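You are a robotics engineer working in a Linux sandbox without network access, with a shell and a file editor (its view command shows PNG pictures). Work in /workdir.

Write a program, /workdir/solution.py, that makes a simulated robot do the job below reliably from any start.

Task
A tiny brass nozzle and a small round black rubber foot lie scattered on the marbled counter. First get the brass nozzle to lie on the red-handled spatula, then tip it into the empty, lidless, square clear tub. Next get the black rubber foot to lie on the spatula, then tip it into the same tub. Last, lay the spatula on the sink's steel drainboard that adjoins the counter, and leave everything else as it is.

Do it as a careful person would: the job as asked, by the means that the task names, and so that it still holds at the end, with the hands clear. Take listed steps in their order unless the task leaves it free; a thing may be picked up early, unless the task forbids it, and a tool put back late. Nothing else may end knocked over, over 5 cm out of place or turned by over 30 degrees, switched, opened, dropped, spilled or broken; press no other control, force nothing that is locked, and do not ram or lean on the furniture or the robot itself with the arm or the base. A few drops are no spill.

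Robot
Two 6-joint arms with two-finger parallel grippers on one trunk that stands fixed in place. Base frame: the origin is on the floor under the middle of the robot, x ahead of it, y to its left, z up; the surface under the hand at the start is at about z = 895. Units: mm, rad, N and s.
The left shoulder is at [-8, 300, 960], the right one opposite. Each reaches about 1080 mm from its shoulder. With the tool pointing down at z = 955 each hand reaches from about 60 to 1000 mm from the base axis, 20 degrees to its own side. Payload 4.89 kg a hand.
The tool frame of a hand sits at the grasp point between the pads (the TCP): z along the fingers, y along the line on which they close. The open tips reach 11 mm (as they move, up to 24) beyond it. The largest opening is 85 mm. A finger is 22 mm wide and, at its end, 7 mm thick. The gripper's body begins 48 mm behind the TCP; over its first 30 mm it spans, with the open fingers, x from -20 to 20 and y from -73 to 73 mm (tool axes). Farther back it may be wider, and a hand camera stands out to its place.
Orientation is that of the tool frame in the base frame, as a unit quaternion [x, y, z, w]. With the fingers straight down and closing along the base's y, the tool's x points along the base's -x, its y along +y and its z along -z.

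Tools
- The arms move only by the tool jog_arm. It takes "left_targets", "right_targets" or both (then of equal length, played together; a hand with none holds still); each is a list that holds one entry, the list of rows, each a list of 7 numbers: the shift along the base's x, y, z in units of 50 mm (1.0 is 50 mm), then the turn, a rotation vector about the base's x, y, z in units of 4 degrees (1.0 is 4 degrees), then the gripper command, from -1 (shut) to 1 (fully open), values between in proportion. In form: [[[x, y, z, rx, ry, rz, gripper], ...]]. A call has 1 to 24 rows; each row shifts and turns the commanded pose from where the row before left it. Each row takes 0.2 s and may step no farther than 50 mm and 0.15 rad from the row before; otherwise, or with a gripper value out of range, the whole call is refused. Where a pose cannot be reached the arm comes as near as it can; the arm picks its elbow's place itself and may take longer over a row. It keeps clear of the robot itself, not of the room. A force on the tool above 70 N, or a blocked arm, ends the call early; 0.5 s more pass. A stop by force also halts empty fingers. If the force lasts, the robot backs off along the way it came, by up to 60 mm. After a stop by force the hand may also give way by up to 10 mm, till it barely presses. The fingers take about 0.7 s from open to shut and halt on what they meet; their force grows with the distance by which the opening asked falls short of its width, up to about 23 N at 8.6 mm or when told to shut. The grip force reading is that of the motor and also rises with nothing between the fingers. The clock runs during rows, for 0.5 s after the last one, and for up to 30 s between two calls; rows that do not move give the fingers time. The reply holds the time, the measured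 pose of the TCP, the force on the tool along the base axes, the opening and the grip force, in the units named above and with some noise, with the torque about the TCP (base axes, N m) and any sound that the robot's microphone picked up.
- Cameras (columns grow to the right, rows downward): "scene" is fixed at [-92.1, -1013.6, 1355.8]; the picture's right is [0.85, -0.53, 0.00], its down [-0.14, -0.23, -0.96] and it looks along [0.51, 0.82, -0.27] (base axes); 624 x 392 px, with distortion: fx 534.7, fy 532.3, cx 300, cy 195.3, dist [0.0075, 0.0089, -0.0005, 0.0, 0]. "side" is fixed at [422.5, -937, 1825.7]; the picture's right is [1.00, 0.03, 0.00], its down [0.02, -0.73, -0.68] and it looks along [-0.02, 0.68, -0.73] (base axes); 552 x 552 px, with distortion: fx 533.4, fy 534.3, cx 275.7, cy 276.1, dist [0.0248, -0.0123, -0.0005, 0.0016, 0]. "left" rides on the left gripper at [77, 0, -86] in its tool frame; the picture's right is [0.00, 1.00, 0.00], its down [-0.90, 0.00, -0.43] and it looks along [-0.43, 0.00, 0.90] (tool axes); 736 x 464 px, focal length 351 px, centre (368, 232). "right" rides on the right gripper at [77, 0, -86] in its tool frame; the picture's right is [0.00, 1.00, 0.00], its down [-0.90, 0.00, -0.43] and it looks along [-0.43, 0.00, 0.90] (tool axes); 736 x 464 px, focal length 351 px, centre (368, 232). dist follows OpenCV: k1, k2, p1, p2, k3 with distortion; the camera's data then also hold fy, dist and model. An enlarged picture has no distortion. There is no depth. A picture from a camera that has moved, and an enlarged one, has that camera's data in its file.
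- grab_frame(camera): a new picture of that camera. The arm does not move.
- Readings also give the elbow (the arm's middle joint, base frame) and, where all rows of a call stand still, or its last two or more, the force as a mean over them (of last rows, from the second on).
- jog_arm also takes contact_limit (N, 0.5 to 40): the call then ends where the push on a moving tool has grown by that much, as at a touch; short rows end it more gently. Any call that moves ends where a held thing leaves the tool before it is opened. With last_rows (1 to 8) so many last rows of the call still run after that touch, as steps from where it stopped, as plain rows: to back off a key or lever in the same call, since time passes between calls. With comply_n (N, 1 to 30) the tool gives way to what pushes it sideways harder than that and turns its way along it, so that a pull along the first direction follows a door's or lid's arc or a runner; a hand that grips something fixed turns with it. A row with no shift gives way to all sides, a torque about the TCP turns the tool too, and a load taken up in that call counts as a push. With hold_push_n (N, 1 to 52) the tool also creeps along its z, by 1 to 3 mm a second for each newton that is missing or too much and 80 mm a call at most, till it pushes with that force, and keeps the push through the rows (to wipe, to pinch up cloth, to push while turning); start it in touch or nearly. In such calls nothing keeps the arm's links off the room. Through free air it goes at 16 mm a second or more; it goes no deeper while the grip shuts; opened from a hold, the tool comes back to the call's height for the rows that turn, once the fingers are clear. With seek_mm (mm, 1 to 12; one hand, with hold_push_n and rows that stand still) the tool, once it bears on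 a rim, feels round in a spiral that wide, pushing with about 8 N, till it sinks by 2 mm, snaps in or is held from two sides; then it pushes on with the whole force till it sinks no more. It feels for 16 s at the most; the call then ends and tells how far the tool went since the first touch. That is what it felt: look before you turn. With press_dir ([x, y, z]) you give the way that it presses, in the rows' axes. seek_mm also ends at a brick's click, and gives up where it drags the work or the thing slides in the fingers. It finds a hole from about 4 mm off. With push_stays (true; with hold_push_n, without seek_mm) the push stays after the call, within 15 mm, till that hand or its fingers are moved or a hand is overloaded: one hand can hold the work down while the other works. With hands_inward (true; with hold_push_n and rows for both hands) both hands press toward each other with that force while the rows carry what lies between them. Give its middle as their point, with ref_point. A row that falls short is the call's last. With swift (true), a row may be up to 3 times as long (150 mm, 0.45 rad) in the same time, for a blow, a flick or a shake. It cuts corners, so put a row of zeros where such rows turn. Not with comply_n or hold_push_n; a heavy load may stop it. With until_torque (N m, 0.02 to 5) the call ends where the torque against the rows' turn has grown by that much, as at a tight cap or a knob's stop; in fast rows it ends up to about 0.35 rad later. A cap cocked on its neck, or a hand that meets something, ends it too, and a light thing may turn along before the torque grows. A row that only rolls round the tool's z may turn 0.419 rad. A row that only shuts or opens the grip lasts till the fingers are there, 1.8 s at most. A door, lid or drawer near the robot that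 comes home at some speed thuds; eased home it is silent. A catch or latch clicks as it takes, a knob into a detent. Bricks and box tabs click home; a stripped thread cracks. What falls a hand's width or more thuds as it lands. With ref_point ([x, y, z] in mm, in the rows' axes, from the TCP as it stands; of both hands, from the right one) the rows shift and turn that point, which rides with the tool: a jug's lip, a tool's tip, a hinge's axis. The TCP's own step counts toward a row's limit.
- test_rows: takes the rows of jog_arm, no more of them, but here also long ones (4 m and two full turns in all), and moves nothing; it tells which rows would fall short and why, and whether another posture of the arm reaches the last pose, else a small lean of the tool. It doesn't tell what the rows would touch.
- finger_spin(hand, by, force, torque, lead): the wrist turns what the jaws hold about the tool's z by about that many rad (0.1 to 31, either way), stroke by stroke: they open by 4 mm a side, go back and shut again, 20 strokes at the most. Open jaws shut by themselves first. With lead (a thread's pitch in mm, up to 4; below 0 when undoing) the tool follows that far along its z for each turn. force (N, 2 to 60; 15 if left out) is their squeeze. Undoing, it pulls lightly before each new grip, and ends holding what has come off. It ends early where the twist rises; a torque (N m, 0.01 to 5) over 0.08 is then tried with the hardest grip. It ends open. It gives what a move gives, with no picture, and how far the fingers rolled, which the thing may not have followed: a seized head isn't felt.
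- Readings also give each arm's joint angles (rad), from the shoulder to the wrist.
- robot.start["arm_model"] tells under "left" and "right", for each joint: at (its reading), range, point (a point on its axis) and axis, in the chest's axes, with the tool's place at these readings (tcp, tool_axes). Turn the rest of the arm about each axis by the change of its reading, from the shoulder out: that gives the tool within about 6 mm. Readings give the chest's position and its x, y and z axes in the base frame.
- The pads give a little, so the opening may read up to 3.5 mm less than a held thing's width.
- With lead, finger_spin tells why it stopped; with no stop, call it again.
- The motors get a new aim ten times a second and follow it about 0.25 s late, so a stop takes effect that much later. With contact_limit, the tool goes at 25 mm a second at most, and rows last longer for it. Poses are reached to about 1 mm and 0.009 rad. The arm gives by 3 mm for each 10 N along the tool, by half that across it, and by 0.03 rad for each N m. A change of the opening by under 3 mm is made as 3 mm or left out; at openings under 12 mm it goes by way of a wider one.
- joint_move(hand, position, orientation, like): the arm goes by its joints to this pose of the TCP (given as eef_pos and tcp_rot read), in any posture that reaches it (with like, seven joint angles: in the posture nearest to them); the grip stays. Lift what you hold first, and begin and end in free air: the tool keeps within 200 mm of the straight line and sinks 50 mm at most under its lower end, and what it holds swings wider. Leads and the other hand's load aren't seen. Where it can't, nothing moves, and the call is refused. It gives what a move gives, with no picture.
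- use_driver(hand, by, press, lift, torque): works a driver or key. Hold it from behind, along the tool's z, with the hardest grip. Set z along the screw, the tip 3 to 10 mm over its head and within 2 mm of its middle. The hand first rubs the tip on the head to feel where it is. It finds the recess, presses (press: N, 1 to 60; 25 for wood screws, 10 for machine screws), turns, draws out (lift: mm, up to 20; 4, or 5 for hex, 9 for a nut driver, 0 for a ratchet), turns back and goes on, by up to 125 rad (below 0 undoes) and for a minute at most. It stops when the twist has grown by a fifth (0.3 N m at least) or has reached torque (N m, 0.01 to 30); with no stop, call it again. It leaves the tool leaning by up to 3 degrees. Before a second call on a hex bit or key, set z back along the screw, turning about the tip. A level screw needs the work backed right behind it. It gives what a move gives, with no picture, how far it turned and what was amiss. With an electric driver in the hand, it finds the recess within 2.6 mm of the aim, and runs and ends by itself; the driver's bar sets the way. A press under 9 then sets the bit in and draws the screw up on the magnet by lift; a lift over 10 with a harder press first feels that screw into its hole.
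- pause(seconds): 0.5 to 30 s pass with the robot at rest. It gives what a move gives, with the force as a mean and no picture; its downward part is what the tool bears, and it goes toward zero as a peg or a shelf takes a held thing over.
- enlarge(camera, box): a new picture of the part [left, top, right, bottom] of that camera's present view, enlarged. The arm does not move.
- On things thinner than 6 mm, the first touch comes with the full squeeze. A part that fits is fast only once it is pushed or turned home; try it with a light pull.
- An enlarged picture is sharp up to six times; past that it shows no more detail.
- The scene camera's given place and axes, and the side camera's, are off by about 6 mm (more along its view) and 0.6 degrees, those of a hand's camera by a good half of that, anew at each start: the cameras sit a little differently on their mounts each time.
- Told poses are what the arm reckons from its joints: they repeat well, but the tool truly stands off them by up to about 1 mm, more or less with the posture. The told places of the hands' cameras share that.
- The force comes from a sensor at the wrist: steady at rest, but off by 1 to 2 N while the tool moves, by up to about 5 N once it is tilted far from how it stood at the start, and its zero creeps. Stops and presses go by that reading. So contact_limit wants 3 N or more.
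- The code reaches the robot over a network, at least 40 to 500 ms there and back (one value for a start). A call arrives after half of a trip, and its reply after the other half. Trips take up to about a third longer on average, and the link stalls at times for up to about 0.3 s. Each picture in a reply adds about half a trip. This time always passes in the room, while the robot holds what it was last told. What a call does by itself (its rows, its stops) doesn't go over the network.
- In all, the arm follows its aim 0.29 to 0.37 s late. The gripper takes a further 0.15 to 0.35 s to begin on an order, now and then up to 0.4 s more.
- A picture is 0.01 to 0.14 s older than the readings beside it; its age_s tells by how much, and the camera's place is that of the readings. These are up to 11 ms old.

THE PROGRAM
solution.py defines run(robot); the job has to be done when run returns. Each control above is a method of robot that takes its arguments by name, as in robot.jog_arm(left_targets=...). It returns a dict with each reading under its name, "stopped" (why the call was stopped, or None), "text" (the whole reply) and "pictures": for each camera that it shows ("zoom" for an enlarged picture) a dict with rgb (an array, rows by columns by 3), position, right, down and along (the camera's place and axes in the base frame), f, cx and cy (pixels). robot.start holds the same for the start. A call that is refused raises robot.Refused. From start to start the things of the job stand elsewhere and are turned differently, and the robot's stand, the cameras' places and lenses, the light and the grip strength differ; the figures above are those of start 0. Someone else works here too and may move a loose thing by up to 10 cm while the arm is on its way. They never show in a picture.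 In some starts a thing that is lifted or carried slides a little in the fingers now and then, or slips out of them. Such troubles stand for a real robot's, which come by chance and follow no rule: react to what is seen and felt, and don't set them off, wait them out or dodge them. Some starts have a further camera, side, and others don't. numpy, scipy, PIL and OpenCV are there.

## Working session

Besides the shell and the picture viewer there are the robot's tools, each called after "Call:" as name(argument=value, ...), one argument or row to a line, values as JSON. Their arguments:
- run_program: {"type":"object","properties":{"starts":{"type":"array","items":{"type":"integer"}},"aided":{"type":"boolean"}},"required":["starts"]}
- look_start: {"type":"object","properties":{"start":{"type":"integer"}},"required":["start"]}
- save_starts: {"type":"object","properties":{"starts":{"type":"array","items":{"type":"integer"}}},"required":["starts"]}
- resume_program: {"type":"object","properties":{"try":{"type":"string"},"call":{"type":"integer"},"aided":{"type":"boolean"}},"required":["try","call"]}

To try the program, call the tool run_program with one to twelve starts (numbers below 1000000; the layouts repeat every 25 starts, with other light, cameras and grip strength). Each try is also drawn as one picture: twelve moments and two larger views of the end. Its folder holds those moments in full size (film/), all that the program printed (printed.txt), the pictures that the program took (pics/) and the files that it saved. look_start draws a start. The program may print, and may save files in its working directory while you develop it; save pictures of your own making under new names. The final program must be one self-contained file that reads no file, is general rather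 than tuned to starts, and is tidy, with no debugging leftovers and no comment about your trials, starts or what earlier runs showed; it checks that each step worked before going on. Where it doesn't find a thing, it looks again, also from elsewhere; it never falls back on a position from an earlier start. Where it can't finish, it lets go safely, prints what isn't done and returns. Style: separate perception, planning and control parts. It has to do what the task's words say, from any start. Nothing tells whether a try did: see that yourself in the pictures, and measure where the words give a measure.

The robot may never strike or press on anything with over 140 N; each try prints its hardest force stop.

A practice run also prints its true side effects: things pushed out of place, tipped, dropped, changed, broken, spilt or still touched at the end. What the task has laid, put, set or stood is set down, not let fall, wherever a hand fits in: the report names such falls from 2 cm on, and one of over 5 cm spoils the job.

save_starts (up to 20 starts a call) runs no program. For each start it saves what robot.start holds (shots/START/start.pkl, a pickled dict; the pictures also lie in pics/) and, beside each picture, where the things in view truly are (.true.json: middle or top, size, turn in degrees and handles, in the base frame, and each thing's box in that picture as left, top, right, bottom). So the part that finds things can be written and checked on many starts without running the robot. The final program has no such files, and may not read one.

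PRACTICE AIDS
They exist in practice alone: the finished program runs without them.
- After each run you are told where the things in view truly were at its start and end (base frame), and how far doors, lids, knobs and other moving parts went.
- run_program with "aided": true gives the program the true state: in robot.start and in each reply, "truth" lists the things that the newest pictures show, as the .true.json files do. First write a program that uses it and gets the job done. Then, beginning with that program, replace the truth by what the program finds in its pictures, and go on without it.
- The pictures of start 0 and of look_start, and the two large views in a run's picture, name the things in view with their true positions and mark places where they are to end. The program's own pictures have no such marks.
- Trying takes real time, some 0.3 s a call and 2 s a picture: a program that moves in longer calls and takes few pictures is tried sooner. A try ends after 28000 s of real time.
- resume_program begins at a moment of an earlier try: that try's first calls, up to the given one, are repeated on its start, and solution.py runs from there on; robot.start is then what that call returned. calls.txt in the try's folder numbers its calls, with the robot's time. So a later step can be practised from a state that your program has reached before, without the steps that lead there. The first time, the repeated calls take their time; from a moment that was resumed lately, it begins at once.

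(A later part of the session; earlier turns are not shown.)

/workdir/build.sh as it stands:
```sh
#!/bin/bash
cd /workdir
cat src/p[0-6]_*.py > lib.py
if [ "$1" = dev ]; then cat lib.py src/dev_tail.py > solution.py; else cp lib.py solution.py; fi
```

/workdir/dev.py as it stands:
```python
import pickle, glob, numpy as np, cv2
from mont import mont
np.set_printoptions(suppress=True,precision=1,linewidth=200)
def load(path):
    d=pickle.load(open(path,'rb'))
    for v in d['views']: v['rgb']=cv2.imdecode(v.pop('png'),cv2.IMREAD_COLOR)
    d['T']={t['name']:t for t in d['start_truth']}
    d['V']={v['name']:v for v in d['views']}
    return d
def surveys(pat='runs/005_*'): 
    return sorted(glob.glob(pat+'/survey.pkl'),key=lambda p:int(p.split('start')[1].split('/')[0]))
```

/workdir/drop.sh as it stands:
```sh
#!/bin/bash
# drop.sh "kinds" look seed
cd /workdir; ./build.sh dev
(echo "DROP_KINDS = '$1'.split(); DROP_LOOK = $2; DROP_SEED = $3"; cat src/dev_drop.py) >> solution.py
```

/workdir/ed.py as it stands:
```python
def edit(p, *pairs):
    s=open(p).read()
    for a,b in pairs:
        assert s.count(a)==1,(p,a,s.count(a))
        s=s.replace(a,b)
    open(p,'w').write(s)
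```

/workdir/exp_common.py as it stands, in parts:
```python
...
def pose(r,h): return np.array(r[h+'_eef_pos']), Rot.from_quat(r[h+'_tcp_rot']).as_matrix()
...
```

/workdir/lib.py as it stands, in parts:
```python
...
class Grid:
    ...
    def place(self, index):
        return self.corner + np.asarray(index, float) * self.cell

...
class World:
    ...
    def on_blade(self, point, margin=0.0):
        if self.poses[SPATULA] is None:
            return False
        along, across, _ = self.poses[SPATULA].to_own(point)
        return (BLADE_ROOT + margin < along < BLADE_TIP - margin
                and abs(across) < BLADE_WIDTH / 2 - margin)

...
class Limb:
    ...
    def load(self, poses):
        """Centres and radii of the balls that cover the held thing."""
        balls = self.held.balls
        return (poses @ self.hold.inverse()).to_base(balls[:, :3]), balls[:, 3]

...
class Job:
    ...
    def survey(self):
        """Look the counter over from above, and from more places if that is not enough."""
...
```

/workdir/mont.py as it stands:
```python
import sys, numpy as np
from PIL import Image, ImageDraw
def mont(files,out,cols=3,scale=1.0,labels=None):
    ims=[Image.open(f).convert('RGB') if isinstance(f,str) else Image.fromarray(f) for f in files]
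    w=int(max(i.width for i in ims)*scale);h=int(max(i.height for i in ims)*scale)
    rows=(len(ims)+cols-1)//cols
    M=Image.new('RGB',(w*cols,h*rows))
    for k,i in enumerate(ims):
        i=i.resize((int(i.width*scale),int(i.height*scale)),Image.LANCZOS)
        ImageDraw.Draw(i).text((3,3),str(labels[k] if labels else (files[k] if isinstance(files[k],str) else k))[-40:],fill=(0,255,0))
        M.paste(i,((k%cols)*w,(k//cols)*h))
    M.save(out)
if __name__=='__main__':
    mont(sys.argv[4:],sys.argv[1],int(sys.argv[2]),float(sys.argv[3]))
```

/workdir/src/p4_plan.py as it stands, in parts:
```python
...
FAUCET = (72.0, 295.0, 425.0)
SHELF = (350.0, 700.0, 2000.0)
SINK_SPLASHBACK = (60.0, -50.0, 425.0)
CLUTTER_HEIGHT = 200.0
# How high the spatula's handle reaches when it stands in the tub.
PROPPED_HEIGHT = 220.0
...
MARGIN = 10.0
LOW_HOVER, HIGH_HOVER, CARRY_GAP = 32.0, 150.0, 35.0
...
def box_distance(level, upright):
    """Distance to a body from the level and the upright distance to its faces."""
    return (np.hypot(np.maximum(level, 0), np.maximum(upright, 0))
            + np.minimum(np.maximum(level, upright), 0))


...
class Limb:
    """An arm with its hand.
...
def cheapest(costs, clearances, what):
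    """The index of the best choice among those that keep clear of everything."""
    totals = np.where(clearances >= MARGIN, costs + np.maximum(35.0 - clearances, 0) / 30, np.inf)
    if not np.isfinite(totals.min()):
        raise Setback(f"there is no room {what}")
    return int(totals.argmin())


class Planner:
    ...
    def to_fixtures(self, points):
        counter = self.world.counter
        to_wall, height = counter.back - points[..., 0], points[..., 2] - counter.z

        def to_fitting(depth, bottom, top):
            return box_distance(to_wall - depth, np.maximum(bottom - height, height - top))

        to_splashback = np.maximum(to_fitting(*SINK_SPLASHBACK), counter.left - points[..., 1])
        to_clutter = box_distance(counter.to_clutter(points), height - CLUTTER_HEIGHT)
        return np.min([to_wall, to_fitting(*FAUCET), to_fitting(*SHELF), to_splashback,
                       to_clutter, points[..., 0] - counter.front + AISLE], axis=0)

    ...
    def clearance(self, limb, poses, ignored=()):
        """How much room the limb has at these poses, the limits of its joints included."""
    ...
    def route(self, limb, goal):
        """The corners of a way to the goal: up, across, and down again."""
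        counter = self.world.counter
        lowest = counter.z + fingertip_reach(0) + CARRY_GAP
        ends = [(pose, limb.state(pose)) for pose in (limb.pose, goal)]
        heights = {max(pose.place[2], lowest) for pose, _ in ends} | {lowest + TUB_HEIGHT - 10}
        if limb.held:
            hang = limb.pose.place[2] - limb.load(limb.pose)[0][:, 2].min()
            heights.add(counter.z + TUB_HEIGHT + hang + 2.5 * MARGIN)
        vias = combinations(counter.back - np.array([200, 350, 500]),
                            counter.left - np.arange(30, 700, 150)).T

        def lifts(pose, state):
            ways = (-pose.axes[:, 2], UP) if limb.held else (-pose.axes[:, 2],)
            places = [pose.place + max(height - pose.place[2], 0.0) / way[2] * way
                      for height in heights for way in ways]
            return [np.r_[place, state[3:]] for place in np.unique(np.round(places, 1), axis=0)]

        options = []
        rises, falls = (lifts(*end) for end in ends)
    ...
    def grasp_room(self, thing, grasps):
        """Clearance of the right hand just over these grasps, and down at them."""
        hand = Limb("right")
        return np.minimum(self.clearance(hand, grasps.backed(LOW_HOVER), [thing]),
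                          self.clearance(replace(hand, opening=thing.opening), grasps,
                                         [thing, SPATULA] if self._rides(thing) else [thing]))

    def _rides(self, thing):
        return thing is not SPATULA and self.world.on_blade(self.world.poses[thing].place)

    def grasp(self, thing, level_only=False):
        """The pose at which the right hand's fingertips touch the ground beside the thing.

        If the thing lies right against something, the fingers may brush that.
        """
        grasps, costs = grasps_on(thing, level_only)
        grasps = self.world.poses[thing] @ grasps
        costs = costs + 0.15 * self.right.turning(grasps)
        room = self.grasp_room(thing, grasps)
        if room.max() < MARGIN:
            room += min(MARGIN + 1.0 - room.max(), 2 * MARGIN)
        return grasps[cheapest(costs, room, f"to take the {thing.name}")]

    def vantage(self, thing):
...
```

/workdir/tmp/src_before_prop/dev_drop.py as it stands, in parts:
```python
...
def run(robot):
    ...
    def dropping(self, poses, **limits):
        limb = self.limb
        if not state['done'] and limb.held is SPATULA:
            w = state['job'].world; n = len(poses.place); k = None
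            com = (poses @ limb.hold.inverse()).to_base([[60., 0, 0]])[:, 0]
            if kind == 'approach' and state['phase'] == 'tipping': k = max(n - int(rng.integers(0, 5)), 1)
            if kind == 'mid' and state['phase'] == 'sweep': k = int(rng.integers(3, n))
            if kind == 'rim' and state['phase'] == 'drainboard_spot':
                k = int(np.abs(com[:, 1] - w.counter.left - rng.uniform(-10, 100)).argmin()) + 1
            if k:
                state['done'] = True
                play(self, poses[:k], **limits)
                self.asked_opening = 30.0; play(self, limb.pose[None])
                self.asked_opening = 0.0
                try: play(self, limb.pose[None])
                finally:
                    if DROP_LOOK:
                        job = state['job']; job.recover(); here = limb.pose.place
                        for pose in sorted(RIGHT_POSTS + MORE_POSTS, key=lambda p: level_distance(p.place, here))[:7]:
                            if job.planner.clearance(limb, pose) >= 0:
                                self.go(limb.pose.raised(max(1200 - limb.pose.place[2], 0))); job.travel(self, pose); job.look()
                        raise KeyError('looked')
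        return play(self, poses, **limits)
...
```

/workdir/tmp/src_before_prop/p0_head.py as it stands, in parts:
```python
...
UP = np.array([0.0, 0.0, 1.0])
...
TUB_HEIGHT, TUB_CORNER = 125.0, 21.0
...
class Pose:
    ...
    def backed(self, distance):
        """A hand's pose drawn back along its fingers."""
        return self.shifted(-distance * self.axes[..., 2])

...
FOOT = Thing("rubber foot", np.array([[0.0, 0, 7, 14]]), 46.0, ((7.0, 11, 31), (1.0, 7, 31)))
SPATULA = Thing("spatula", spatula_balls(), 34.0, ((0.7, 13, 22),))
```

Call:
run_program(
  starts=[1,3,5,9,14,15,17,20],
  aided=true,
)

```text
start 1: the program ran to its end; ended at 968 s after 502 calls; force stops 0; side effects: small clear tub tipped; small clear tub was pushed out of place; picture: runs/014_start1/film.png
truly, at the start (base frame, mm): spray jet middle [450.0, -222.0, 906.0], turned 102.0 degrees; rubber spatula middle [391.0, -479.0, 899.0], turned 99.0 degrees; small clear tub middle [596.0, -407.0, 957.0], turned -140.0 degrees; rubber foot middle [618.0, -214.0, 902.0], turned 29.0 degrees; clean side drainboard top [530.0, 392.0, 872.0], turned -180.0 degrees; capped wall faucet cold handle middle [794.0, -387.0, 1305.0], turned to 0.0 degrees (shut 0.0, open 90.0); capped wall faucet hot handle middle [794.0, -153.0, 1305.0], turned to 0.0 degrees (shut 0.0, open 90.0)
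truly, at the end (base frame, mm): spray jet middle [469.0, -259.0, 910.0], turned 12.0 degrees; rubber spatula middle [395.0, -381.0, 911.0], turned 79.0 degrees; small clear tub middle [432.0, -298.0, 967.0], turned -89.0 degrees; rubber foot middle [618.0, -214.0, 902.0], turned 29.0 degrees; clean side drainboard top [530.0, 392.0, 872.0], turned -180.0 degrees; capped wall faucet hot handle middle [794.0, -153.0, 1305.0], turned to 0.0 degrees (shut 0.0, open 90.0); capped wall faucet cold handle middle [794.0, -387.0, 1305.0], turned to 0.0 degrees (shut 0.0, open 90.0)
truly, parts that move: capped wall faucet cold handle turns from 0 (shut) to 90 (open) degrees: 0 at the start, 0 to 0 on the way, 0 at the end; capped wall faucet hot handle turns from 0 (shut) to 90 (open) degrees: 0 at the start, 0 to 0 on the way, 0 at the end
DROP mid
Looking again: jog_arm was refused: row 1 steps farther than a row can; nothing moved.
Looking again: the brass nozzle can't be made out.
Looking again: the brass nozzle can't be made out.
Looking again: the brass nozzle can't be made out.
Looking again: the brass nozzle can't be made out.
Looking again: the brass nozzle can't be made out.
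Looking again: the brass nozzle can't be made out.
Not done (the brass nozzle can't be made out): tip the brass nozzle into the tub; tip the rubber foot into the tub; lay the spatula on the drainboard.

start 3: the program ran to its end; ended at 1089 s after 465 calls; force stops 0; side effects: small clear tub tipped; small clear tub was pushed out of place; picture: runs/014_start3/film.png
truly, at the start (base frame, mm): spray jet middle [453.0, -30.0, 906.0], turned -133.0 degrees; rubber spatula middle [650.0, -239.0, 899.0], turned -29.0 degrees; small clear tub middle [478.0, -459.0, 957.0], turned -51.0 degrees; rubber foot middle [536.0, 45.0, 902.0], turned -53.0 degrees; clean side drainboard top [530.0, 442.0, 872.0], turned -180.0 degrees; capped wall faucet cold handle middle [794.0, -337.0, 1305.0], turned to 0.0 degrees (shut 0.0, open 90.0); capped wall faucet hot handle middle [794.0, -103.0, 1305.0], turned to 0.0 degrees (shut 0.0, open 90.0)
truly, at the end (base frame, mm): spray jet middle [649.0, -382.0, 906.0], turned -48.0 degrees; rubber spatula middle [565.0, -278.0, 911.0], turned -33.0 degrees; small clear tub middle [625.0, -344.0, 967.0], turned -31.0 degrees; rubber foot middle [536.0, 45.0, 902.0], turned -53.0 degrees; clean side drainboard top [530.0, 442.0, 872.0], turned -180.0 degrees; capped wall faucet cold handle middle [794.0, -337.0, 1305.0], turned to 0.0 degrees (shut 0.0, open 90.0); capped wall faucet hot handle middle [794.0, -103.0, 1305.0], turned to 0.0 degrees (shut 0.0, open 90.0); malt powder can middle [592.0, -788.0, 954.0], turned -160.0 degrees; lidded storage box lid middle [530.0, -810.0, 1057.0], turned -160.0 degrees
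truly, parts that move: capped wall faucet cold handle turns from 0 (shut) to 90 (open) degrees: 0 at the start, 0 to 0 on the way, 0 at the end; capped wall faucet hot handle turns from 0 (shut) to 90 (open) degrees: 0 at the start, 0 to 0 on the way, 0 at the end
DROP mid
Looking again: jog_arm was refused: row 1 steps farther than a row can; nothing moved.
Looking again: the brass nozzle can't be made out.
Looking again: the brass nozzle can't be made out.
Looking again: the brass nozzle can't be made out.
Looking again: the brass nozzle can't be made out.
Looking again: the brass nozzle can't be made out.
Looking again: the brass nozzle can't be made out.
Not done (the brass nozzle can't be made out): tip the brass nozzle into the tub; tip the rubber foot into the tub; lay the spatula on the drainboard.

start 5: the program ran to its end; ended at 446 s after 230 calls; force stops 0; side effects: small clear tub was pushed out of place; picture: runs/014_start5/film.png
truly, at the start (base frame, mm): spray jet middle [433.0, -145.0, 906.0], turned 55.0 degrees; rubber spatula middle [319.0, -139.0, 899.0], turned 86.0 degrees; small clear tub middle [586.0, -431.0, 957.0], turned -163.0 degrees; rubber foot middle [466.0, 44.0, 902.0], turned 86.0 degrees; clean side drainboard top [530.0, 442.0, 872.0], turned -180.0 degrees; capped wall faucet cold handle middle [794.0, -337.0, 1305.0], turned to 0.0 degrees (shut 0.0, open 90.0); capped wall faucet hot handle middle [794.0, -103.0, 1305.0], turned to 0.0 degrees (shut 0.0, open 90.0)
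truly, at the end (base frame, mm): spray jet middle [669.0, -281.0, 907.0], turned 84.0 degrees; rubber spatula middle [606.0, -204.0, 997.0], turned 2.0 degrees; small clear tub middle [685.0, -273.0, 957.0], turned -109.0 degrees; rubber foot middle [466.0, 44.0, 902.0], turned 86.0 degrees; clean side drainboard top [530.0, 442.0, 872.0], turned -180.0 degrees; capped wall faucet hot handle middle [794.0, -103.0, 1305.0], turned to 0.0 degrees (shut 0.0, open 90.0); capped wall faucet cold handle middle [794.0, -337.0, 1305.0], turned to 0.0 degrees (shut 0.0, open 90.0)
truly, parts that move: capped wall faucet cold handle turns from 0 (shut) to 90 (open) degrees: 0 at the start, 0 to 0 on the way, 0 at the end; capped wall faucet hot handle turns from 0 (shut) to 90 (open) degrees: 0 at the start, 0 to 0 on the way, 0 at the end
DROP mid
Looking again: jog_arm was refused: row 1 steps farther than a row can; nothing moved.
Looking again: the fingers missed the spatula.
Looking again: the fingers missed the spatula.
Looking again: the fingers missed the spatula.
Looking again: the fingers missed the spatula.
Looking again: the fingers missed the spatula.
Looking again: the fingers missed the spatula.
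Looking again: the fingers missed the spatula.
Not done (the fingers missed the spatula): tip the rubber foot into the tub; lay the spatula on the drainboard.

start 9: the program ran to its end; ended at 344 s after 172 calls; force stops 0; side effects: none; picture: runs/014_start9/film.png
truly, at the start (base frame, mm): spray jet middle [329.0, -171.0, 906.0], turned -91.0 degrees; rubber spatula middle [438.0, -100.0, 899.0], turned -3.0 degrees; small clear tub middle [570.0, -320.0, 957.0], turned 45.0 degrees; rubber foot middle [596.0, 7.0, 902.0], turned -127.0 degrees; clean side drainboard top [530.0, 442.0, 872.0], turned 180.0 degrees; capped wall faucet cold handle middle [794.0, -337.0, 1305.0], turned to 0.0 degrees (shut 0.0, open 90.0); capped wall faucet hot handle middle [794.0, -104.0, 1305.0], turned to 0.0 degrees (shut 0.0, open 90.0)
truly, at the end (base frame, mm): spray jet middle [573.0, -280.0, 907.0], turned 159.0 degrees; rubber spatula middle [538.0, 314.0, 876.0], turned 20.0 degrees; small clear tub middle [580.0, -329.0, 957.0], turned 47.0 degrees; rubber foot middle [555.0, -364.0, 910.0], turned 163.0 degrees; clean side drainboard top [530.0, 442.0, 872.0], turned 180.0 degrees
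truly, parts that move: capped wall faucet cold handle turns from 0 (shut) to 90 (open) degrees: 0 at the start, 0 to 0 on the way, 0 at the end; capped wall faucet hot handle turns from 0 (shut) to 90 (open) degrees: 0 at the start, 0 to 0 on the way, 0 at the end
DROP mid
Looking again: something slipped out of the fingers.
Both parts are in the tub and the spatula lies on the drainboard.

start 14: the program ran to its end; ended at 167 s after 99 calls; force stops 0; side effects: none; picture: runs/014_start14/film.png
truly, at the start (base frame, mm): spray jet middle [510.0, -175.0, 906.0], turned -141.0 degrees; rubber spatula middle [364.0, -354.0, 899.0], turned -68.0 degrees; small clear tub middle [647.0, -483.0, 957.0], turned 29.0 degrees; rubber foot middle [671.0, 43.0, 902.0], turned 49.0 degrees; clean side drainboard top [530.0, 442.0, 872.0], turned -180.0 degrees; capped wall faucet cold handle middle [794.0, -337.0, 1305.0], turned to 0.0 degrees (shut 0.0, open 90.0); capped wall faucet hot handle middle [794.0, -103.0, 1305.0], turned to 0.0 degrees (shut 0.0, open 90.0)
truly, at the end (base frame, mm): spray jet middle [510.0, -175.0, 906.0], turned -141.0 degrees; rubber spatula middle [493.0, 98.0, 899.0], turned -7.0 degrees; small clear tub middle [647.0, -483.0, 957.0], turned 29.0 degrees; rubber foot middle [671.0, 43.0, 902.0], turned 49.0 degrees; clean side drainboard top [530.0, 442.0, 872.0], turned -180.0 degrees
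truly, parts that move: capped wall faucet cold handle turns from 0 (shut) to 90 (open) degrees: 0 at the start, 0 to 0 on the way, 0 at the end; capped wall faucet hot handle turns from 0 (shut) to 90 (open) degrees: 0 at the start, 0 to 0 on the way, 0 at the end
DROP rim
Looking again: something slipped out of the fingers.
Looking again: the fingers met something above the spatula.
Looking again: the fingers met something above the spatula.
Looking again: the fingers met something above the spatula.
Looking again: the fingers met something above the spatula.
Looking again: the fingers met something above the spatula.
Looking again: the fingers met something above the spatula.
Not done (the fingers met something above the spatula): lay the spatula on the drainboard.

start 15: the program ran to its end; ended at 285 s after 152 calls; force stops 0; side effects: none; picture: runs/014_start15/film.png
truly, at the start (base frame, mm): spray jet middle [469.0, -116.0, 906.0], turned -145.0 degrees; rubber spatula middle [447.0, -280.0, 899.0], turned 1.0 degrees; small clear tub middle [490.0, -524.0, 957.0], turned -12.0 degrees; rubber foot middle [570.0, -183.0, 902.0], turned 172.0 degrees; clean side drainboard top [530.0, 442.0, 872.0], turned -180.0 degrees; capped wall faucet cold handle middle [794.0, -337.0, 1305.0], turned to 0.0 degrees (shut 0.0, open 90.0); capped wall faucet hot handle middle [794.0, -103.0, 1305.0], turned to 0.0 degrees (shut 0.0, open 90.0)
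truly, at the end (base frame, mm): spray jet middle [522.0, -530.0, 907.0], turned 76.0 degrees; rubber spatula middle [534.0, 299.0, 876.0], turned 0.0 degrees; small clear tub middle [490.0, -523.0, 957.0], turned -13.0 degrees; rubber foot middle [516.0, -558.0, 906.0], turned 125.0 degrees; clean side drainboard top [530.0, 442.0, 872.0], turned -180.0 degrees
truly, parts that move: capped wall faucet cold handle turns from 0 (shut) to 90 (open) degrees: 0 at the start, 0 to 0 on the way, 0 at the end; capped wall faucet hot handle turns from 0 (shut) to 90 (open) degrees: 0 at the start, 0 to 0 on the way, 0 at the end
DROP approach
Looking again: the brass nozzle is not where it was.
Looking again: something slipped out of the fingers.
Both parts are in the tub and the spatula lies on the drainboard.

start 17: the program ran to its end; ended at 382 s after 178 calls; force stops 0; side effects: none; picture: runs/014_start17/film.png
truly, at the start (base frame, mm): spray jet middle [277.0, 13.0, 906.0], turned -87.0 degrees; rubber spatula middle [419.0, -326.0, 899.0], turned 152.0 degrees; small clear tub middle [707.0, -324.0, 957.0], turned -7.0 degrees; rubber foot middle [396.0, -126.0, 902.0], turned 101.0 degrees; clean side drainboard top [530.0, 392.0, 872.0], turned -180.0 degrees; capped wall faucet cold handle middle [794.0, -387.0, 1305.0], turned to 0.0 degrees (shut 0.0, open 90.0); capped wall faucet hot handle middle [794.0, -153.0, 1305.0], turned to 0.0 degrees (shut 0.0, open 90.0)
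truly, at the end (base frame, mm): spray jet middle [723.0, -364.0, 907.0], turned 131.0 degrees; rubber spatula middle [510.0, 312.0, 876.0], turned 120.0 degrees; small clear tub middle [707.0, -324.0, 957.0], turned -7.0 degrees; rubber foot middle [712.0, -306.0, 906.0], turned 6.0 degrees; clean side drainboard top [530.0, 392.0, 872.0], turned -180.0 degrees
truly, parts that move: capped wall faucet cold handle turns from 0 (shut) to 90 (open) degrees: 0 at the start, 0 to 0 on the way, 0 at the end; capped wall faucet hot handle turns from 0 (shut) to 90 (open) degrees: 0 at the start, 0 to 0 on the way, 0 at the end
DROP approach
Looking again: something slipped out of the fingers.
Both parts are in the tub and the spatula lies on the drainboard.

start 20: the program ran to its end; ended at 157 s after 100 calls; force stops 0; side effects: none; picture: runs/014_start20/film.png
truly, at the start (base frame, mm): spray jet middle [363.0, -89.0, 906.0], turned -9.0 degrees; rubber spatula middle [517.0, 22.0, 899.0], turned 175.0 degrees; small clear tub middle [691.0, -342.0, 957.0], turned -165.0 degrees; rubber foot middle [548.0, -210.0, 902.0], turned -25.0 degrees; clean side drainboard top [530.0, 392.0, 872.0], turned 180.0 degrees; capped wall faucet cold handle middle [794.0, -387.0, 1305.0], turned to 0.0 degrees (shut 0.0, open 90.0); capped wall faucet hot handle middle [794.0, -154.0, 1305.0], turned to 0.0 degrees (shut 0.0, open 90.0)
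truly, at the end (base frame, mm): spray jet middle [363.0, -89.0, 906.0], turned -9.0 degrees; rubber spatula middle [519.0, 52.0, 899.0], turned -174.0 degrees; small clear tub middle [691.0, -342.0, 957.0], turned -165.0 degrees; rubber foot middle [548.0, -210.0, 902.0], turned -25.0 degrees; clean side drainboard top [530.0, 392.0, 872.0], turned 180.0 degrees
truly, parts that move: capped wall faucet cold handle turns from 0 (shut) to 90 (open) degrees: 0 at the start, 0 to 0 on the way, 0 at the end; capped wall faucet hot handle turns from 0 (shut) to 90 (open) degrees: 0 at the start, 0 to 0 on the way, 0 at the end
DROP rim
Looking again: something slipped out of the fingers.
Looking again: the fingers met something above the spatula.
Looking again: the fingers met something above the spatula.
Looking again: the fingers met something above the spatula.
Looking again: the fingers met something above the spatula.
Looking again: the fingers met something above the spatula.
Looking again: the fingers met something above the spatula.
Not done (the fingers met something above the spatula): lay the spatula on the drainboard.
```

```bash
cd /workdir; for s in 1 5; do echo == $s; grep -n -B7 -A16 -m1 "refused" runs/014_start$s/log.txt | cut -c1-200; done
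```

```text
== 1
83-check_tub 
84-  #53 100.5 jog_ l16 [ 468.9 -179.6 1154.3] [-61 -15  27] w85.1 F[-0.1, 0.0, 0.3] M[0.02, 0.04, -0.01]  | N[ 581 -432 1074   34    0] S[ 540 -507 1060   60    0] 
85-  #54 100.5 enla l0 [ 468.9 -179.6 1154.3] [-61 -15  27] w85.1 F M  | N[ 581 -431 1074   34    0] S[ 540 -506 1061   60    0] 
86- watch_tub -> True [ 596.8 -409.4  895.3] 39.7
87-  #55 103.7 jog_ r8 [ 523.8 -536.  1082. ] [60  7 12] w18.2 F[0.5, -0.6, -0.4] M[0.06, 0.12, -0.02]  | N[ 585 -426 1041   33   15] S[ 543 -502 1049   60   15] 
88-  #56 105.0 jog_ r1 [ 523.7 -536.  1082. ] [60  7 12] w30.0 F[0.6, -0.7, 0.2] M[0.11, 0.11, -0.02]  | N[ 604 -433  908  142   96] S[ 587 -460 1000   55   82] 
89-  #57 106.5 jog_ r1 [ 523.8 -535.9 1082.1] [60  7 12] w8.9 F[0.7, 0.1, 0.1] M[0.05, 0.08, -0.02]  | N[ 610 -450  907  -73  103] S[ 578 -452 1000   56   91] T[ 595 -408  957 -141    0] 
90: tip SETBACK jog_arm was refused: row 1 steps farther than a row can; nothing moved
91-recover
92-  #58 110.7 jog_ l16 [ 379.7  519.7 1300.2] [0 0 0] w85.1 F[-0.3, -0.1, 0.2] M[0.03, -0.05, -0.01]  | N[ 609 -444  907  -69  103] S[ 577 -452 1000   57   91] T[ 595 -409  957 -141    0] 
93-put g
94-  #59 115.7 jog_ r17 [ 385.8 -456.6  955.8] [90  0 -1] w8.2 F[0.2, -0.7, 1.6] M[0.06, 0.02, -0.02]  | N[ 467 -255  915   28   60] S[ 389 -324  978   89   90] T[ 438 -265  983  -90   51] 
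95-  #60 115.7 grab r0 [ 385.8 -456.6  955.8] [90  0 -1] w8.2 F M  |  
96-  #61 120.7 jog_ r24 [ 385.7 -455.2  919.5] [90  0  0] w8.2 F[0.6, -0.5, 1.4] M[0.07, 0.03, -0.03] stopped in row 21 (right hand): the force on the tool changed by as much as was asked; the command
97- touch 7.0 14.0 -> -1.1134479154088694 
98-  #62 122.2 jog_ r1 [ 385.7 -455.1  919.5] [90  0  0] w34.3 F[0.6, 0.0, 0.7] M[0.01, 0.08, 0.02]  | N[ 469 -259  910   12    3] S[ 395 -381  911   79  177] T[ 432 -298  967  -89   81] 
99-  #63 123.1 jog_ r1 [ 385.7 -455.2  951.6] [90  0  0] w34.3 F[0.2, -0.1, 0.0] M[0.02, 0.02, 0.01]  |  
100-  #64 124.8 jog_ r1 [ 385.7 -455.   951.7] [90  0  0] w84.8 F[0.4, 0.0, 0.2] M[0.01, 0.05, 0.01]  |  
101-seek brass nozzle
102-search brass nozzle
103-  #65 128.3 jog_ r14 [ 421.2 -540.6 1230.7] [0 5 0] w84.8 F[0.5, 0.0, -0.5] M[0.01, 0.06, 0.01]  |  
104-  #66 128.3 grab r0 [ 421.2 -540.6 1230.7] [0 5 0] w84.8 F M  |  
105- watch_tub -> False 
106-  #67 132.6 jog_ r15 [ 520.  -519.3 1200.8] [-90   0 -25] w84.8 F[-0.4, 0.0, 1.0] M[-0.05, -0.08, -0.04]  |  
== 5
80-check_tub 
81-  #52 107.2 jog_ l16 [ 566.4  238.8 1154.7] [-88  -1  34] w85.2 F[1.6, 0.4, -1.5] M[-0.14, 0.21, -0.13]  |  
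82-  #53 107.2 enla l0 [ 566.4  238.8 1154.7] [-88  -1  34] w85.2 F M  |  
83- watch_tub -> True [ 587.  -430.7  895.1] 16.5
84-  #54 111.7 jog_ r13 [ 522.9 -317.3 1098.7] [-60  14 -24] w18.0 F[-1.1, -1.2, -2.3] M[0.19, -0.11, -0.05]  | N[ 565 -423  907    8  101] S[ 538 -344 1059  -60   28] 
85-  #55 113.2 jog_ r1 [ 522.5 -317.1 1098.7] [-60  14 -24] w30.0 F[-1.1, -1.1, -1.6] M[0.14, -0.13, -0.05]  | N[ 563 -425  907    8  103] S[ 566 -398 1007  -55   95] T[ 587 -433  957 -163    0] 
86-  #56 114.8 jog_ r1 [ 522.5 -317.1 1098.7] [-60  14 -24] w8.8 F[-0.7, -1.4, -1.7] M[0.18, -0.05, -0.05]  | S[ 571 -395 1008  -58   90] 
87: tip SETBACK jog_arm was refused: row 1 steps farther than a row can; nothing moved
88-recover
89-  #57 119.2 jog_ l16 [ 379.3  521.  1301.1] [0 0 0] w85.2 F[0.7, -0.7, -0.9] M[0.13, 0.08, 0.0]  |  
90-put g
91-  #58 125.7 jog_ r24 [ 495.8 -207.3 1001.6] [0 0 0] w10.0 F[-0.7, -0.8, 0.9] M[0.05, -0.11, -0.12]  | N[ 671 -283  907   84  103] S[ 627 -217 1028   -4   87] T[ 687 -275  957 -110    0] 
92-  #59 126.9 jog_ r2 [ 496.  -207.3  955.5] [0 0 0] w9.2 F[-0.4, 0.4, 0.3] M[-0.03, -0.08, 0.03]  | S[ 616 -209 1020   -1   88] 
93-  #60 126.9 grab r0 [ 496.  -207.3  955.5] [0 0 0] w9.2 F M  |  
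94-  #61 132.3 jog_ r24 [ 496.  -206.8  919.2] [0 0 0] w8.8 F[0.1, 0.1, 0.6] M[-0.01, -0.16, 0.01] stopped in row 21 (right hand): the force on the tool changed by as much as was asked; the commanded 
95- touch 7.0 14.0 -> -0.8372225497529371 
96-  #62 133.8 jog_ r1 [ 495.9 -206.8  919.3] [0 0 0] w33.5 F[-0.1, 0.5, 0.0] M[-0.06, -0.03, 0.01]  | S[ 607 -205  996    5  107] 
97-  #63 134.8 jog_ r1 [ 496.1 -207.   951.1] [0 0 0] w33.5 F[0.1, 0.2, -0.3] M[-0.03, 0.0, -0.01]  |  
98-  #64 136.8 jog_ r1 [ 496.2 -207.   951. ] [0 0 0] w85.2 F[-0.1, 0.8, -0.3] M[-0.11, -0.02, -0.01]  |  
99-seek brass nozzle
100-search brass nozzle
101-  #65 141.5 jog_ r19 [ 549.1 -209.9 1200.3] [-90   0 -25] w85.2 F[-2.0, -0.3, -1.6] M[0.08, -0.32, -0.1]  |  
102-  #66 141.5 grab r0 [ 549.1 -209.9 1200.3] [-90   0 -25] w85.2 F M  |  
103- watch_tub -> False 
```

```bash
cd /workdir; for s in 14 20; do echo == $s; grep -n -B3 -A32 -m1 "slipped" runs/014_start$s/log.txt | cut -c1-170; done
```

```text
== 14
44-  #32 69.0 jog_ r23 [454.4 144.8 955.9] [-18   0   0] w18.0 F[0.1, 0.3, -1.1] M[-0.05, 0.05, -0.02]  | S[500 130 935 -18   0] 
45-  #33 70.4 jog_ r1 [454.4 144.6 955.8] [-18   0   0] w30.0 F[0.1, -0.3, -0.4] M[0.0, 0.0, -0.02]  | S[493  98 899  -7   0] 
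46-  #34 72.1 jog_ r1 [454.4 144.6 955.7] [-18   0   0] w0.0 F[-0.4, -0.3, -0.5] M[0.0, -0.07, -0.01]  |  
47: put SETBACK something slipped out of the fingers
48-recover
49-  #35 74.0 jog_ r1 [454.4 144.6 955.7] [-18   0   0] w40.0 F[-0.3, 0.0, -0.3] M[-0.04, -0.07, -0.01]  |  
50-  #36 75.1 jog_ r1 [454.5 144.7 987.8] [-18   0   0] w40.0 F[0.2, 0.4, -0.9] M[-0.1, 0.02, -0.01]  |  
51-  #37 76.8 jog_ r1 [454.4 144.6 988. ] [-18   0   0] w85.2 F[0.1, 0.6, -0.8] M[-0.13, 0.0, -0.01]  |  
52-seek spatula
53-search spatula
54-  #38 80.7 jog_ r15 [ 469.4  109.9 1199.5] [90  0 10] w85.2 F[0.3, 0.4, -0.6] M[-0.11, 0.06, 0.0]  |  
55-  #39 80.7 grab r0 [ 469.4  109.9 1199.5] [90  0 10] w85.2 F M  |  
56- watch_tub -> False 
57-  #40 84.6 jog_ r13 [ 599.2   -8.8 1199.3] [0 0 0] w85.2 F[-0.2, -0.1, 0.3] M[-0.03, -0.06, -0.03]  |  
58-  #41 84.6 grab r0 [ 599.2   -8.8 1199.3] [0 0 0] w85.2 F M  |  
59- watch_tub -> False 
60- search spatula -> [455.  104.1 896.9] -6.8 
61-  #42 87.3 jog_ r6 [ 444.6  104.6 1069.2] [-7  0  0] w85.2 F[-0.3, 0.5, 0.0] M[-0.09, -0.04, 0.01]  |  
62-  #43 87.3 grab r0 [ 444.6  104.6 1069.2] [-7  0  0] w85.2 F M  |  
63- watch_tub -> False 
64- sight spatula -> [455.  104.3 896.9] -6.9 
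65-seek spatula
66-  #44 88.9 jog_ r1 [ 445.5  105.  1070.5] [-7  0  0] w85.2 F[-0.5, 1.2, -0.6] M[-0.22, -0.08, 0.01]  |  
67-  #45 88.9 grab r0 [ 445.5  105.  1070.5] [-7  0  0] w85.2 F M  |  
68- watch_tub -> False 
69- sight spatula -> [454.8 104.  896.9] -6.8 
70-pick spatula
71-  #46 91.3 jog_ r5 [444.5 105.9 952.2] [-7  0  0] w85.2 F[-0.2, 0.6, 0.3] M[-0.09, -0.06, -0.01]  |  
72-  #47 91.3 grab r0 [444.5 105.9 952.2] [-7  0  0] w85.2 F M  |  
73- watch_tub -> False 
74- sight spatula -> [456.1 104.1 896.9] -6.9 
75-  #48 94.5 jog_ r20 [446.6 104.8 931.4] [-7  0  0] w34.0 F[-0.3, -0.3, 0.0] M[-0.05, -0.06, 0.01] stopped in row 10 (right hand): the force on the tool changed by as m
76- touch -> 11.485111129869324 
77- pick SETBACK the fingers met something above the spatula
78-recover
79-  #49 96.0 jog_ r1 [446.6 104.5 931.7] [-7  0  0] w39.6 F[-0.2, -2.0, 0.3] M[-0.06, -0.05, 0.01]  |  
== 20
45-  #33 67.3 jog_ r5 [567.2  63.8 955.1] [172   0   0] w18.1 F[0.9, 0.2, -0.8] M[-0.02, 0.06, -0.02]  | S[522  70 935 172   0] 
46-  #34 68.6 jog_ r1 [567.2  63.8 954.9] [172   0   0] w30.0 F[0.3, 0.4, 0.6] M[-0.04, 0.03, -0.03]  | S[ 519   52  899 -174    0] 
47-  #35 70.5 jog_ r1 [567.2  63.8 954.9] [172   0   0] w0.0 F[0.4, 0.7, 0.3] M[-0.09, 0.04, -0.03]  |  
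48: put SETBACK something slipped out of the fingers
49-recover
50-  #36 72.0 jog_ r1 [567.2  63.8 954.8] [172   0   0] w40.0 F[0.3, 0.1, 0.3] M[-0.01, 0.03, -0.03]  |  
51-  #37 73.0 jog_ r1 [567.   63.6 986.9] [172   0   0] w40.0 F[-0.2, -0.6, 0.6] M[0.09, -0.02, -0.02]  |  
52-  #38 74.5 jog_ r1 [566.9  63.7 987.2] [172   0   0] w85.3 F[0.2, -0.2, 0.5] M[0.05, 0.05, -0.02]  |  
53-seek spatula
54-search spatula
55-  #39 79.7 jog_ r22 [ 600.8  -10.6 1201.4] [0 0 0] w85.3 F[-0.7, 0.3, 0.2] M[-0.07, -0.07, -0.01]  |  
56-  #40 79.7 grab r0 [ 600.8  -10.6 1201.4] [0 0 0] w85.3 F M  |  
57- watch_tub -> False 
58-  #41 83.2 jog_ r13 [ 469.4  110.1 1199.5] [90  0 10] w85.3 F[0.2, 0.4, 0.2] M[-0.04, 0.02, -0.01]  |  
59-  #42 83.2 grab r0 [ 469.4  110.1 1199.5] [90  0 10] w85.3 F M  |  
60- watch_tub -> False 
61- search spatula -> [557.9  56.8 896. ] -174.5 
62-  #43 87.1 jog_ r14 [ 567.8   58.7 1069.2] [185   0   0] w85.3 F[-0.3, -0.2, 0.9] M[0.03, -0.02, -0.01]  |  
63-  #44 87.1 grab r0 [ 567.8   58.7 1069.2] [185   0   0] w85.3 F M  |  
64- watch_tub -> False 
65- sight spatula -> [556.1  56.1 896. ] -174.6 
66-seek spatula
67-  #45 88.4 jog_ r1 [ 565.1   56.7 1069.1] [185   0   0] w85.3 F[-0.5, 0.3, 0.4] M[-0.04, -0.06, -0.03]  |  
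68-  #46 88.4 grab r0 [ 565.1   56.7 1069.1] [185   0   0] w85.3 F M  |  
69- watch_tub -> False 
70- sight spatula -> [556.2  55.9 896. ] -174.5 
71-pick spatula
72-  #47 90.4 jog_ r5 [566.3  56.7 951. ] [186   0   1] w85.3 F[0.2, -0.4, 0.2] M[0.08, 0.01, 0.0]  |  
73-  #48 90.4 grab r0 [566.3  56.7 951. ] [186   0   1] w85.3 F M  |  
74- watch_tub -> False 
75- sight spatula -> [555.4  56.  896. ] -174.5 
76-  #49 93.0 jog_ r20 [565.5  57.  934.6] [186   0   0] w34.0 F[0.1, -0.9, 1.2] M[0.12, 0.01, -0.02] stopped in row 9 (right hand): the force on the tool changed by as m
77- touch -> 15.606931468488721 
78- pick SETBACK the fingers met something above the spatula
79-recover
80-  #50 94.3 jog_ r1 [565.6  56.7 934.8] [186   0   0] w40.0 F[0.1, -2.2, 0.6] M[0.02, 0.0, -0.04]  |  
```

```bash
cd /workdir; python3 - <<'EOF'
from dev import *
from lib import *
import pickle
W=pickle.load(open('tmp/worlds.pkl','rb'))
print({k:(round(w.counter.left,1),round(w.counter.back,1),round(w.counter.front,1)) for k,w in W.items()})
ims=[]
for st,ns in ((14,(39,43,47)),(20,(42,44,48))):
    d=load(f'runs/014_start{st}/survey.pkl')
    for n in ns: ims.append(d['V'][n]['rgb'])
    vs=d['views']; 
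cv2.imwrite('tmp/a.png',np.vstack([np.hstack(ims[:3]),np.hstack(ims[3:])])[...,::-1])
import json,glob
for x in json.load(open(glob.glob('shots/14/pics/*scene*.true.json')[0]))['things']:
    if 'drain' in x['name'] or 'sink' in x['name']: print(x)
EOF
```

```text
{0: (np.float64(110.0), np.float64(829.0), 216.0), -1: (np.float64(62.0), np.float64(825.0), 216.0), 1: (np.float64(148.0), np.float64(827.0), 216.0)}
{'name': 'clean side drainboard', 'top': [530.0, 442.0, 872.0], 'size': [420.0, 505.0], 'yaw': -180.0}
```

View /workdir/tmp/a.png

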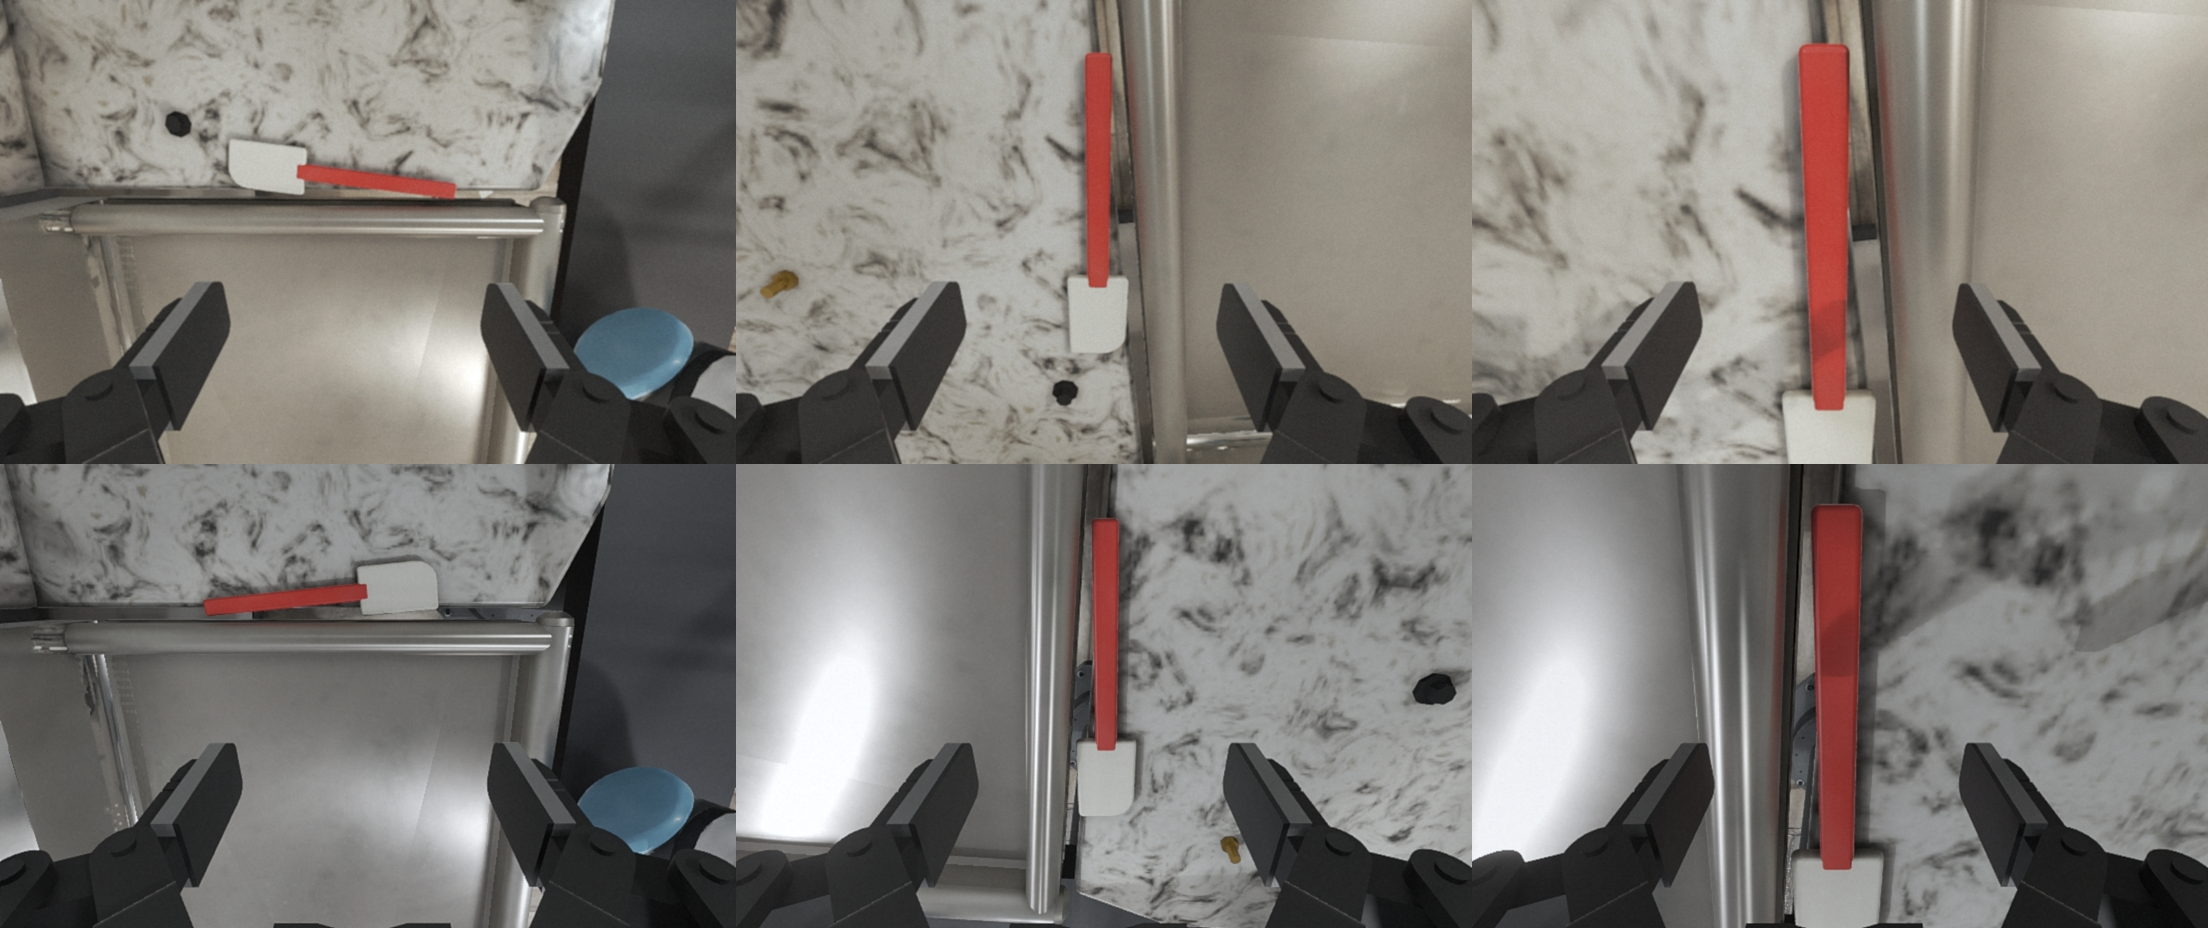

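```bash
cd /workdir; python3 - <<'EOF'
from ed import edit
edit('src/p0_head.py',
('((0.7, 13, 22),))','((0.7, 7, 22),))'))
edit('src/p4_plan.py',
('''CLUTTER_HEIGHT = 200.0
''','''# The sink's rolled rim runs level with the counter: its distance from that, and its radius.
SINK_RIM_OFFSET, SINK_RIM_RADIUS = 37.0, 21.0
CLUTTER_HEIGHT = 200.0
'''),
('''        to_clutter = box_distance(counter.to_clutter(points), height - CLUTTER_HEIGHT)
        return np.min([to_wall, to_fitting(*FAUCET), to_fitting(*SHELF), to_splashback,
''','''        to_rim = np.hypot(points[..., 1] - counter.left - SINK_RIM_OFFSET, height) - SINK_RIM_RADIUS
        to_clutter = box_distance(counter.to_clutter(points), height - CLUTTER_HEIGHT)
        return np.min([to_wall, to_fitting(*FAUCET), to_fitting(*SHELF), to_splashback, to_rim,
'''),
('''        if limb.held:
            hang = limb.pose.place[2] - limb.load(limb.pose)[0][:, 2].min()
            heights.add(counter.z + TUB_HEIGHT + hang + 2.5 * MARGIN)
''','''        if limb.held:
            hang = limb.pose.place[2] - limb.load(limb.pose)[0][:, 2].min()
            heights |= {counter.z + hang + top + CARRY_GAP for top in (SINK_RIM_RADIUS, TUB_HEIGHT)}
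        else:
            heights.add(lowest + TUB_HEIGHT - 10)
'''),
(''' for pose, _ in ends} | {lowest + TUB_HEIGHT - 10}
''',''' for pose, _ in ends}
'''),
('''            ways = (-pose.axes[:, 2], UP) if limb.held else (-pose.axes[:, 2],)
''','''            back = -pose.axes[:, 2]
            ways = (back, UP) if limb.held and back[2] < 0.995 else (back,)
'''),
('''        """Clearance of the right hand just over these grasps, and down at them."""
        hand = Limb("right")
        return np.minimum(self.clearance(hand, grasps.backed(LOW_HOVER), [thing]),
                          self.clearance(replace(hand, opening=thing.opening), grasps,
                                         [thing, SPATULA] if self._rides(thing) else [thing]))

    def _rides(self, thing):
        return thing is not SPATULA and self.world.on_blade(self.world.poses[thing].place)
''','''        """Clearance of the right hand on its way down to these grasps."""
        return np.minimum(*self._room_over_and_at(thing, grasps))

    def _room_over_and_at(self, thing, grasps):
        rides = thing is not SPATULA and self.world.on_blade(self.world.poses[thing].place)
        return (self.clearance(Limb("right"), grasps.backed(LOW_HOVER), [thing]),
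                self.clearance(Limb("right", opening=thing.opening), grasps,
                               [thing, SPATULA] if rides else [thing]))
'''),
('''        room = self.grasp_room(thing, grasps)
        if room.max() < MARGIN:
            room += min(MARGIN + 1.0 - room.max(), 2 * MARGIN)
        return grasps[cheapest(costs, room, f"to take the {thing.name}")]
''','''        over, at = self._room_over_and_at(thing, grasps)
        lacking = MARGIN + 1.0 - at[over >= MARGIN].max(initial=-np.inf)
        room = np.minimum(over, at + np.clip(lacking, 0.0, 3 * MARGIN))
        return grasps[cheapest(costs, room, f"to take the {thing.name}")]
'''))
edit('src/dev_drop.py',
('''                self.asked_opening = 30.0; play(self, limb.pose[None])
                self.asked_opening = 0.0
                try: play(self, limb.pose[None])
''','''                self.asked_opening = 40.0; play(self, limb.pose[None])
                play(self, limb.pose.backed(25.0)[None])
                self.asked_opening = 0.0
                try: play(self, limb.pose[None])
'''))
EOF
./build.sh dev; (for g in "0 1 2 3 4 5" "6 7 8 9 10 11" "12 13 14 15 16 17" "18 19 20 21 22 23 24"; do python3 t_plan.py $g > "tmp/plan_${g%% *}.txt" & done; wait); cat tmp/plan_{0,6,12,18}.txt | awk '{print $1, ($2=="FAIL"?$0:"ok"), $NF}' | tr '\n' ';'; nproc; python3 t_plan.py 14 | tail -8 | cut -c1-250
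```

```text
0 ok 7.5;1 ok 7.6;2 ok 10.0;3 ok 8.7;4 ok 9.0;5 ok 10.2;6 ok 8.1;7 ok 10.8;8 ok 10.2;9 ok 7.8;10 ok 11.1;11 ok 10.1;12 ok 9.0;13 ok 14.7;14 ok 8.3;15 ok 8.1;16 ok 14.5;17 ok 5.6;18 ok 7.8;19 ok 11.5;20 ok 10.5;21 ok 7.6;22 ok 13.6;23 ok 7.6;24 ok 5.4;2
     route left [array([ 369., -180., 1153.,  -47.,  -23.,   25.]), array([ 380.,  520., 1300.,    0.,   -0.,   -0.]), array([ 380.,  520., 1300.,    0.,   -0.,   -0.])]
     route right [array([ 647., -325., 1079.,  -90.,   -0.,   -0.]), array([ 629., -220., 1079., -120.,   -0.,   -0.]), array([ 635., -275.,  969., -150.,   -0.,   -0.]), array([ 635., -275.,  952., -150.,   -0.,   -0.])]
     route right [array([ 635., -275., 1067., -150.,   -0.,   -0.]), array([ 589., -483., 1133., -180.,  -11.,    0.]), array([ 589., -483., 1133., -180.,  -11.,    0.])]
     route right [array([ 589., -483., 1133., -180.,  -11.,    0.]), array([ 635., -275., 1066., -150.,   -0.,   -0.]), array([ 635., -275., 1066., -150.,   -0.,   -0.])]
     route right [array([ 635., -275., 1066., -150.,   -0.,   -0.]), array([ 635., -275., 1066., -150.,   -0.,   -0.]), array([ 635., -275.,  948., -150.,   -0.,   -0.])]
     route right [array([ 635., -275.,  952., -150.,   -0.,   -0.]), array([494., 302., 952.,   0.,  -0.,  -0.]), array([494., 302., 929.,   0.,  -0.,  -0.])]
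     route right [array([494., 302., 952.,   0.,  -0.,  -0.]), array([ 460.,  302., 1042.,    0.,  -11.,   -0.]), array([ 460.,  302., 1042.,    0.,  -11.,   -0.])]
14 tip h-90 end[ -0. -54.] z[149. 132. 120.  85.] L[ 369. -180. 1153.] tip h-90 end[ -0. -54.] z[149. 132. 120.  85.] L[ 369. -180. 1153.] board[542. 302.]0 4.1
```

```bash
cd /workdir; sed -i 's/SINK_RIM_OFFSET, SINK_RIM_RADIUS = 37.0, 21.0/SINK_RIM_OFFSET, SINK_RIM_RADIUS = 41.0, 25.0/' src/p4_plan.py; ./drop.sh "mid mid rim" False 0; python3 t_plan.py 14 | tail -3 | cut -c1-250; cat > t_kind.py <<'EOF'
import pickle,sys,numpy as np
kinds=sys.argv[1].split(); seed=int(sys.argv[2])
for s in range(25):
    st=pickle.load(open(f'shots/{s}/start.pkl','rb'))
    rng=np.random.default_rng(int(abs(sum(st['right_eef_pos']))*10)+seed)
    print(s,kinds[int(rng.integers(len(kinds)))],end='; ')
EOF
python3 t_kind.py "mid mid rim" 0
```

```text
     route right [array([ 635., -275.,  952., -150.,   -0.,   -0.]), array([494., 302., 973.,   0.,  -0.,  -0.]), array([494., 302., 929.,   0.,  -0.,  -0.])]
     route right [array([494., 302., 952.,   0.,  -0.,  -0.]), array([ 460.,  302., 1042.,    0.,  -11.,   -0.]), array([ 460.,  302., 1042.,    0.,  -11.,   -0.])]
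14 tip h-90 end[ -0. -54.] z[149. 132. 120.  85.] L[ 369. -180. 1153.] tip h-90 end[ -0. -54.] z[149. 132. 120.  85.] L[ 369. -180. 1153.] board[542. 302.]0 4.4
0 rim; 1 mid; 2 mid; 3 mid; 4 rim; 5 mid; 6 mid; 7 mid; 8 mid; 9 mid; 10 rim; 11 rim; 12 mid; 13 mid; 14 rim; 15 mid; 16 mid; 17 mid; 18 mid; 19 rim; 20 rim; 21 mid; 22 mid; 23 mid; 24 mid; 
```

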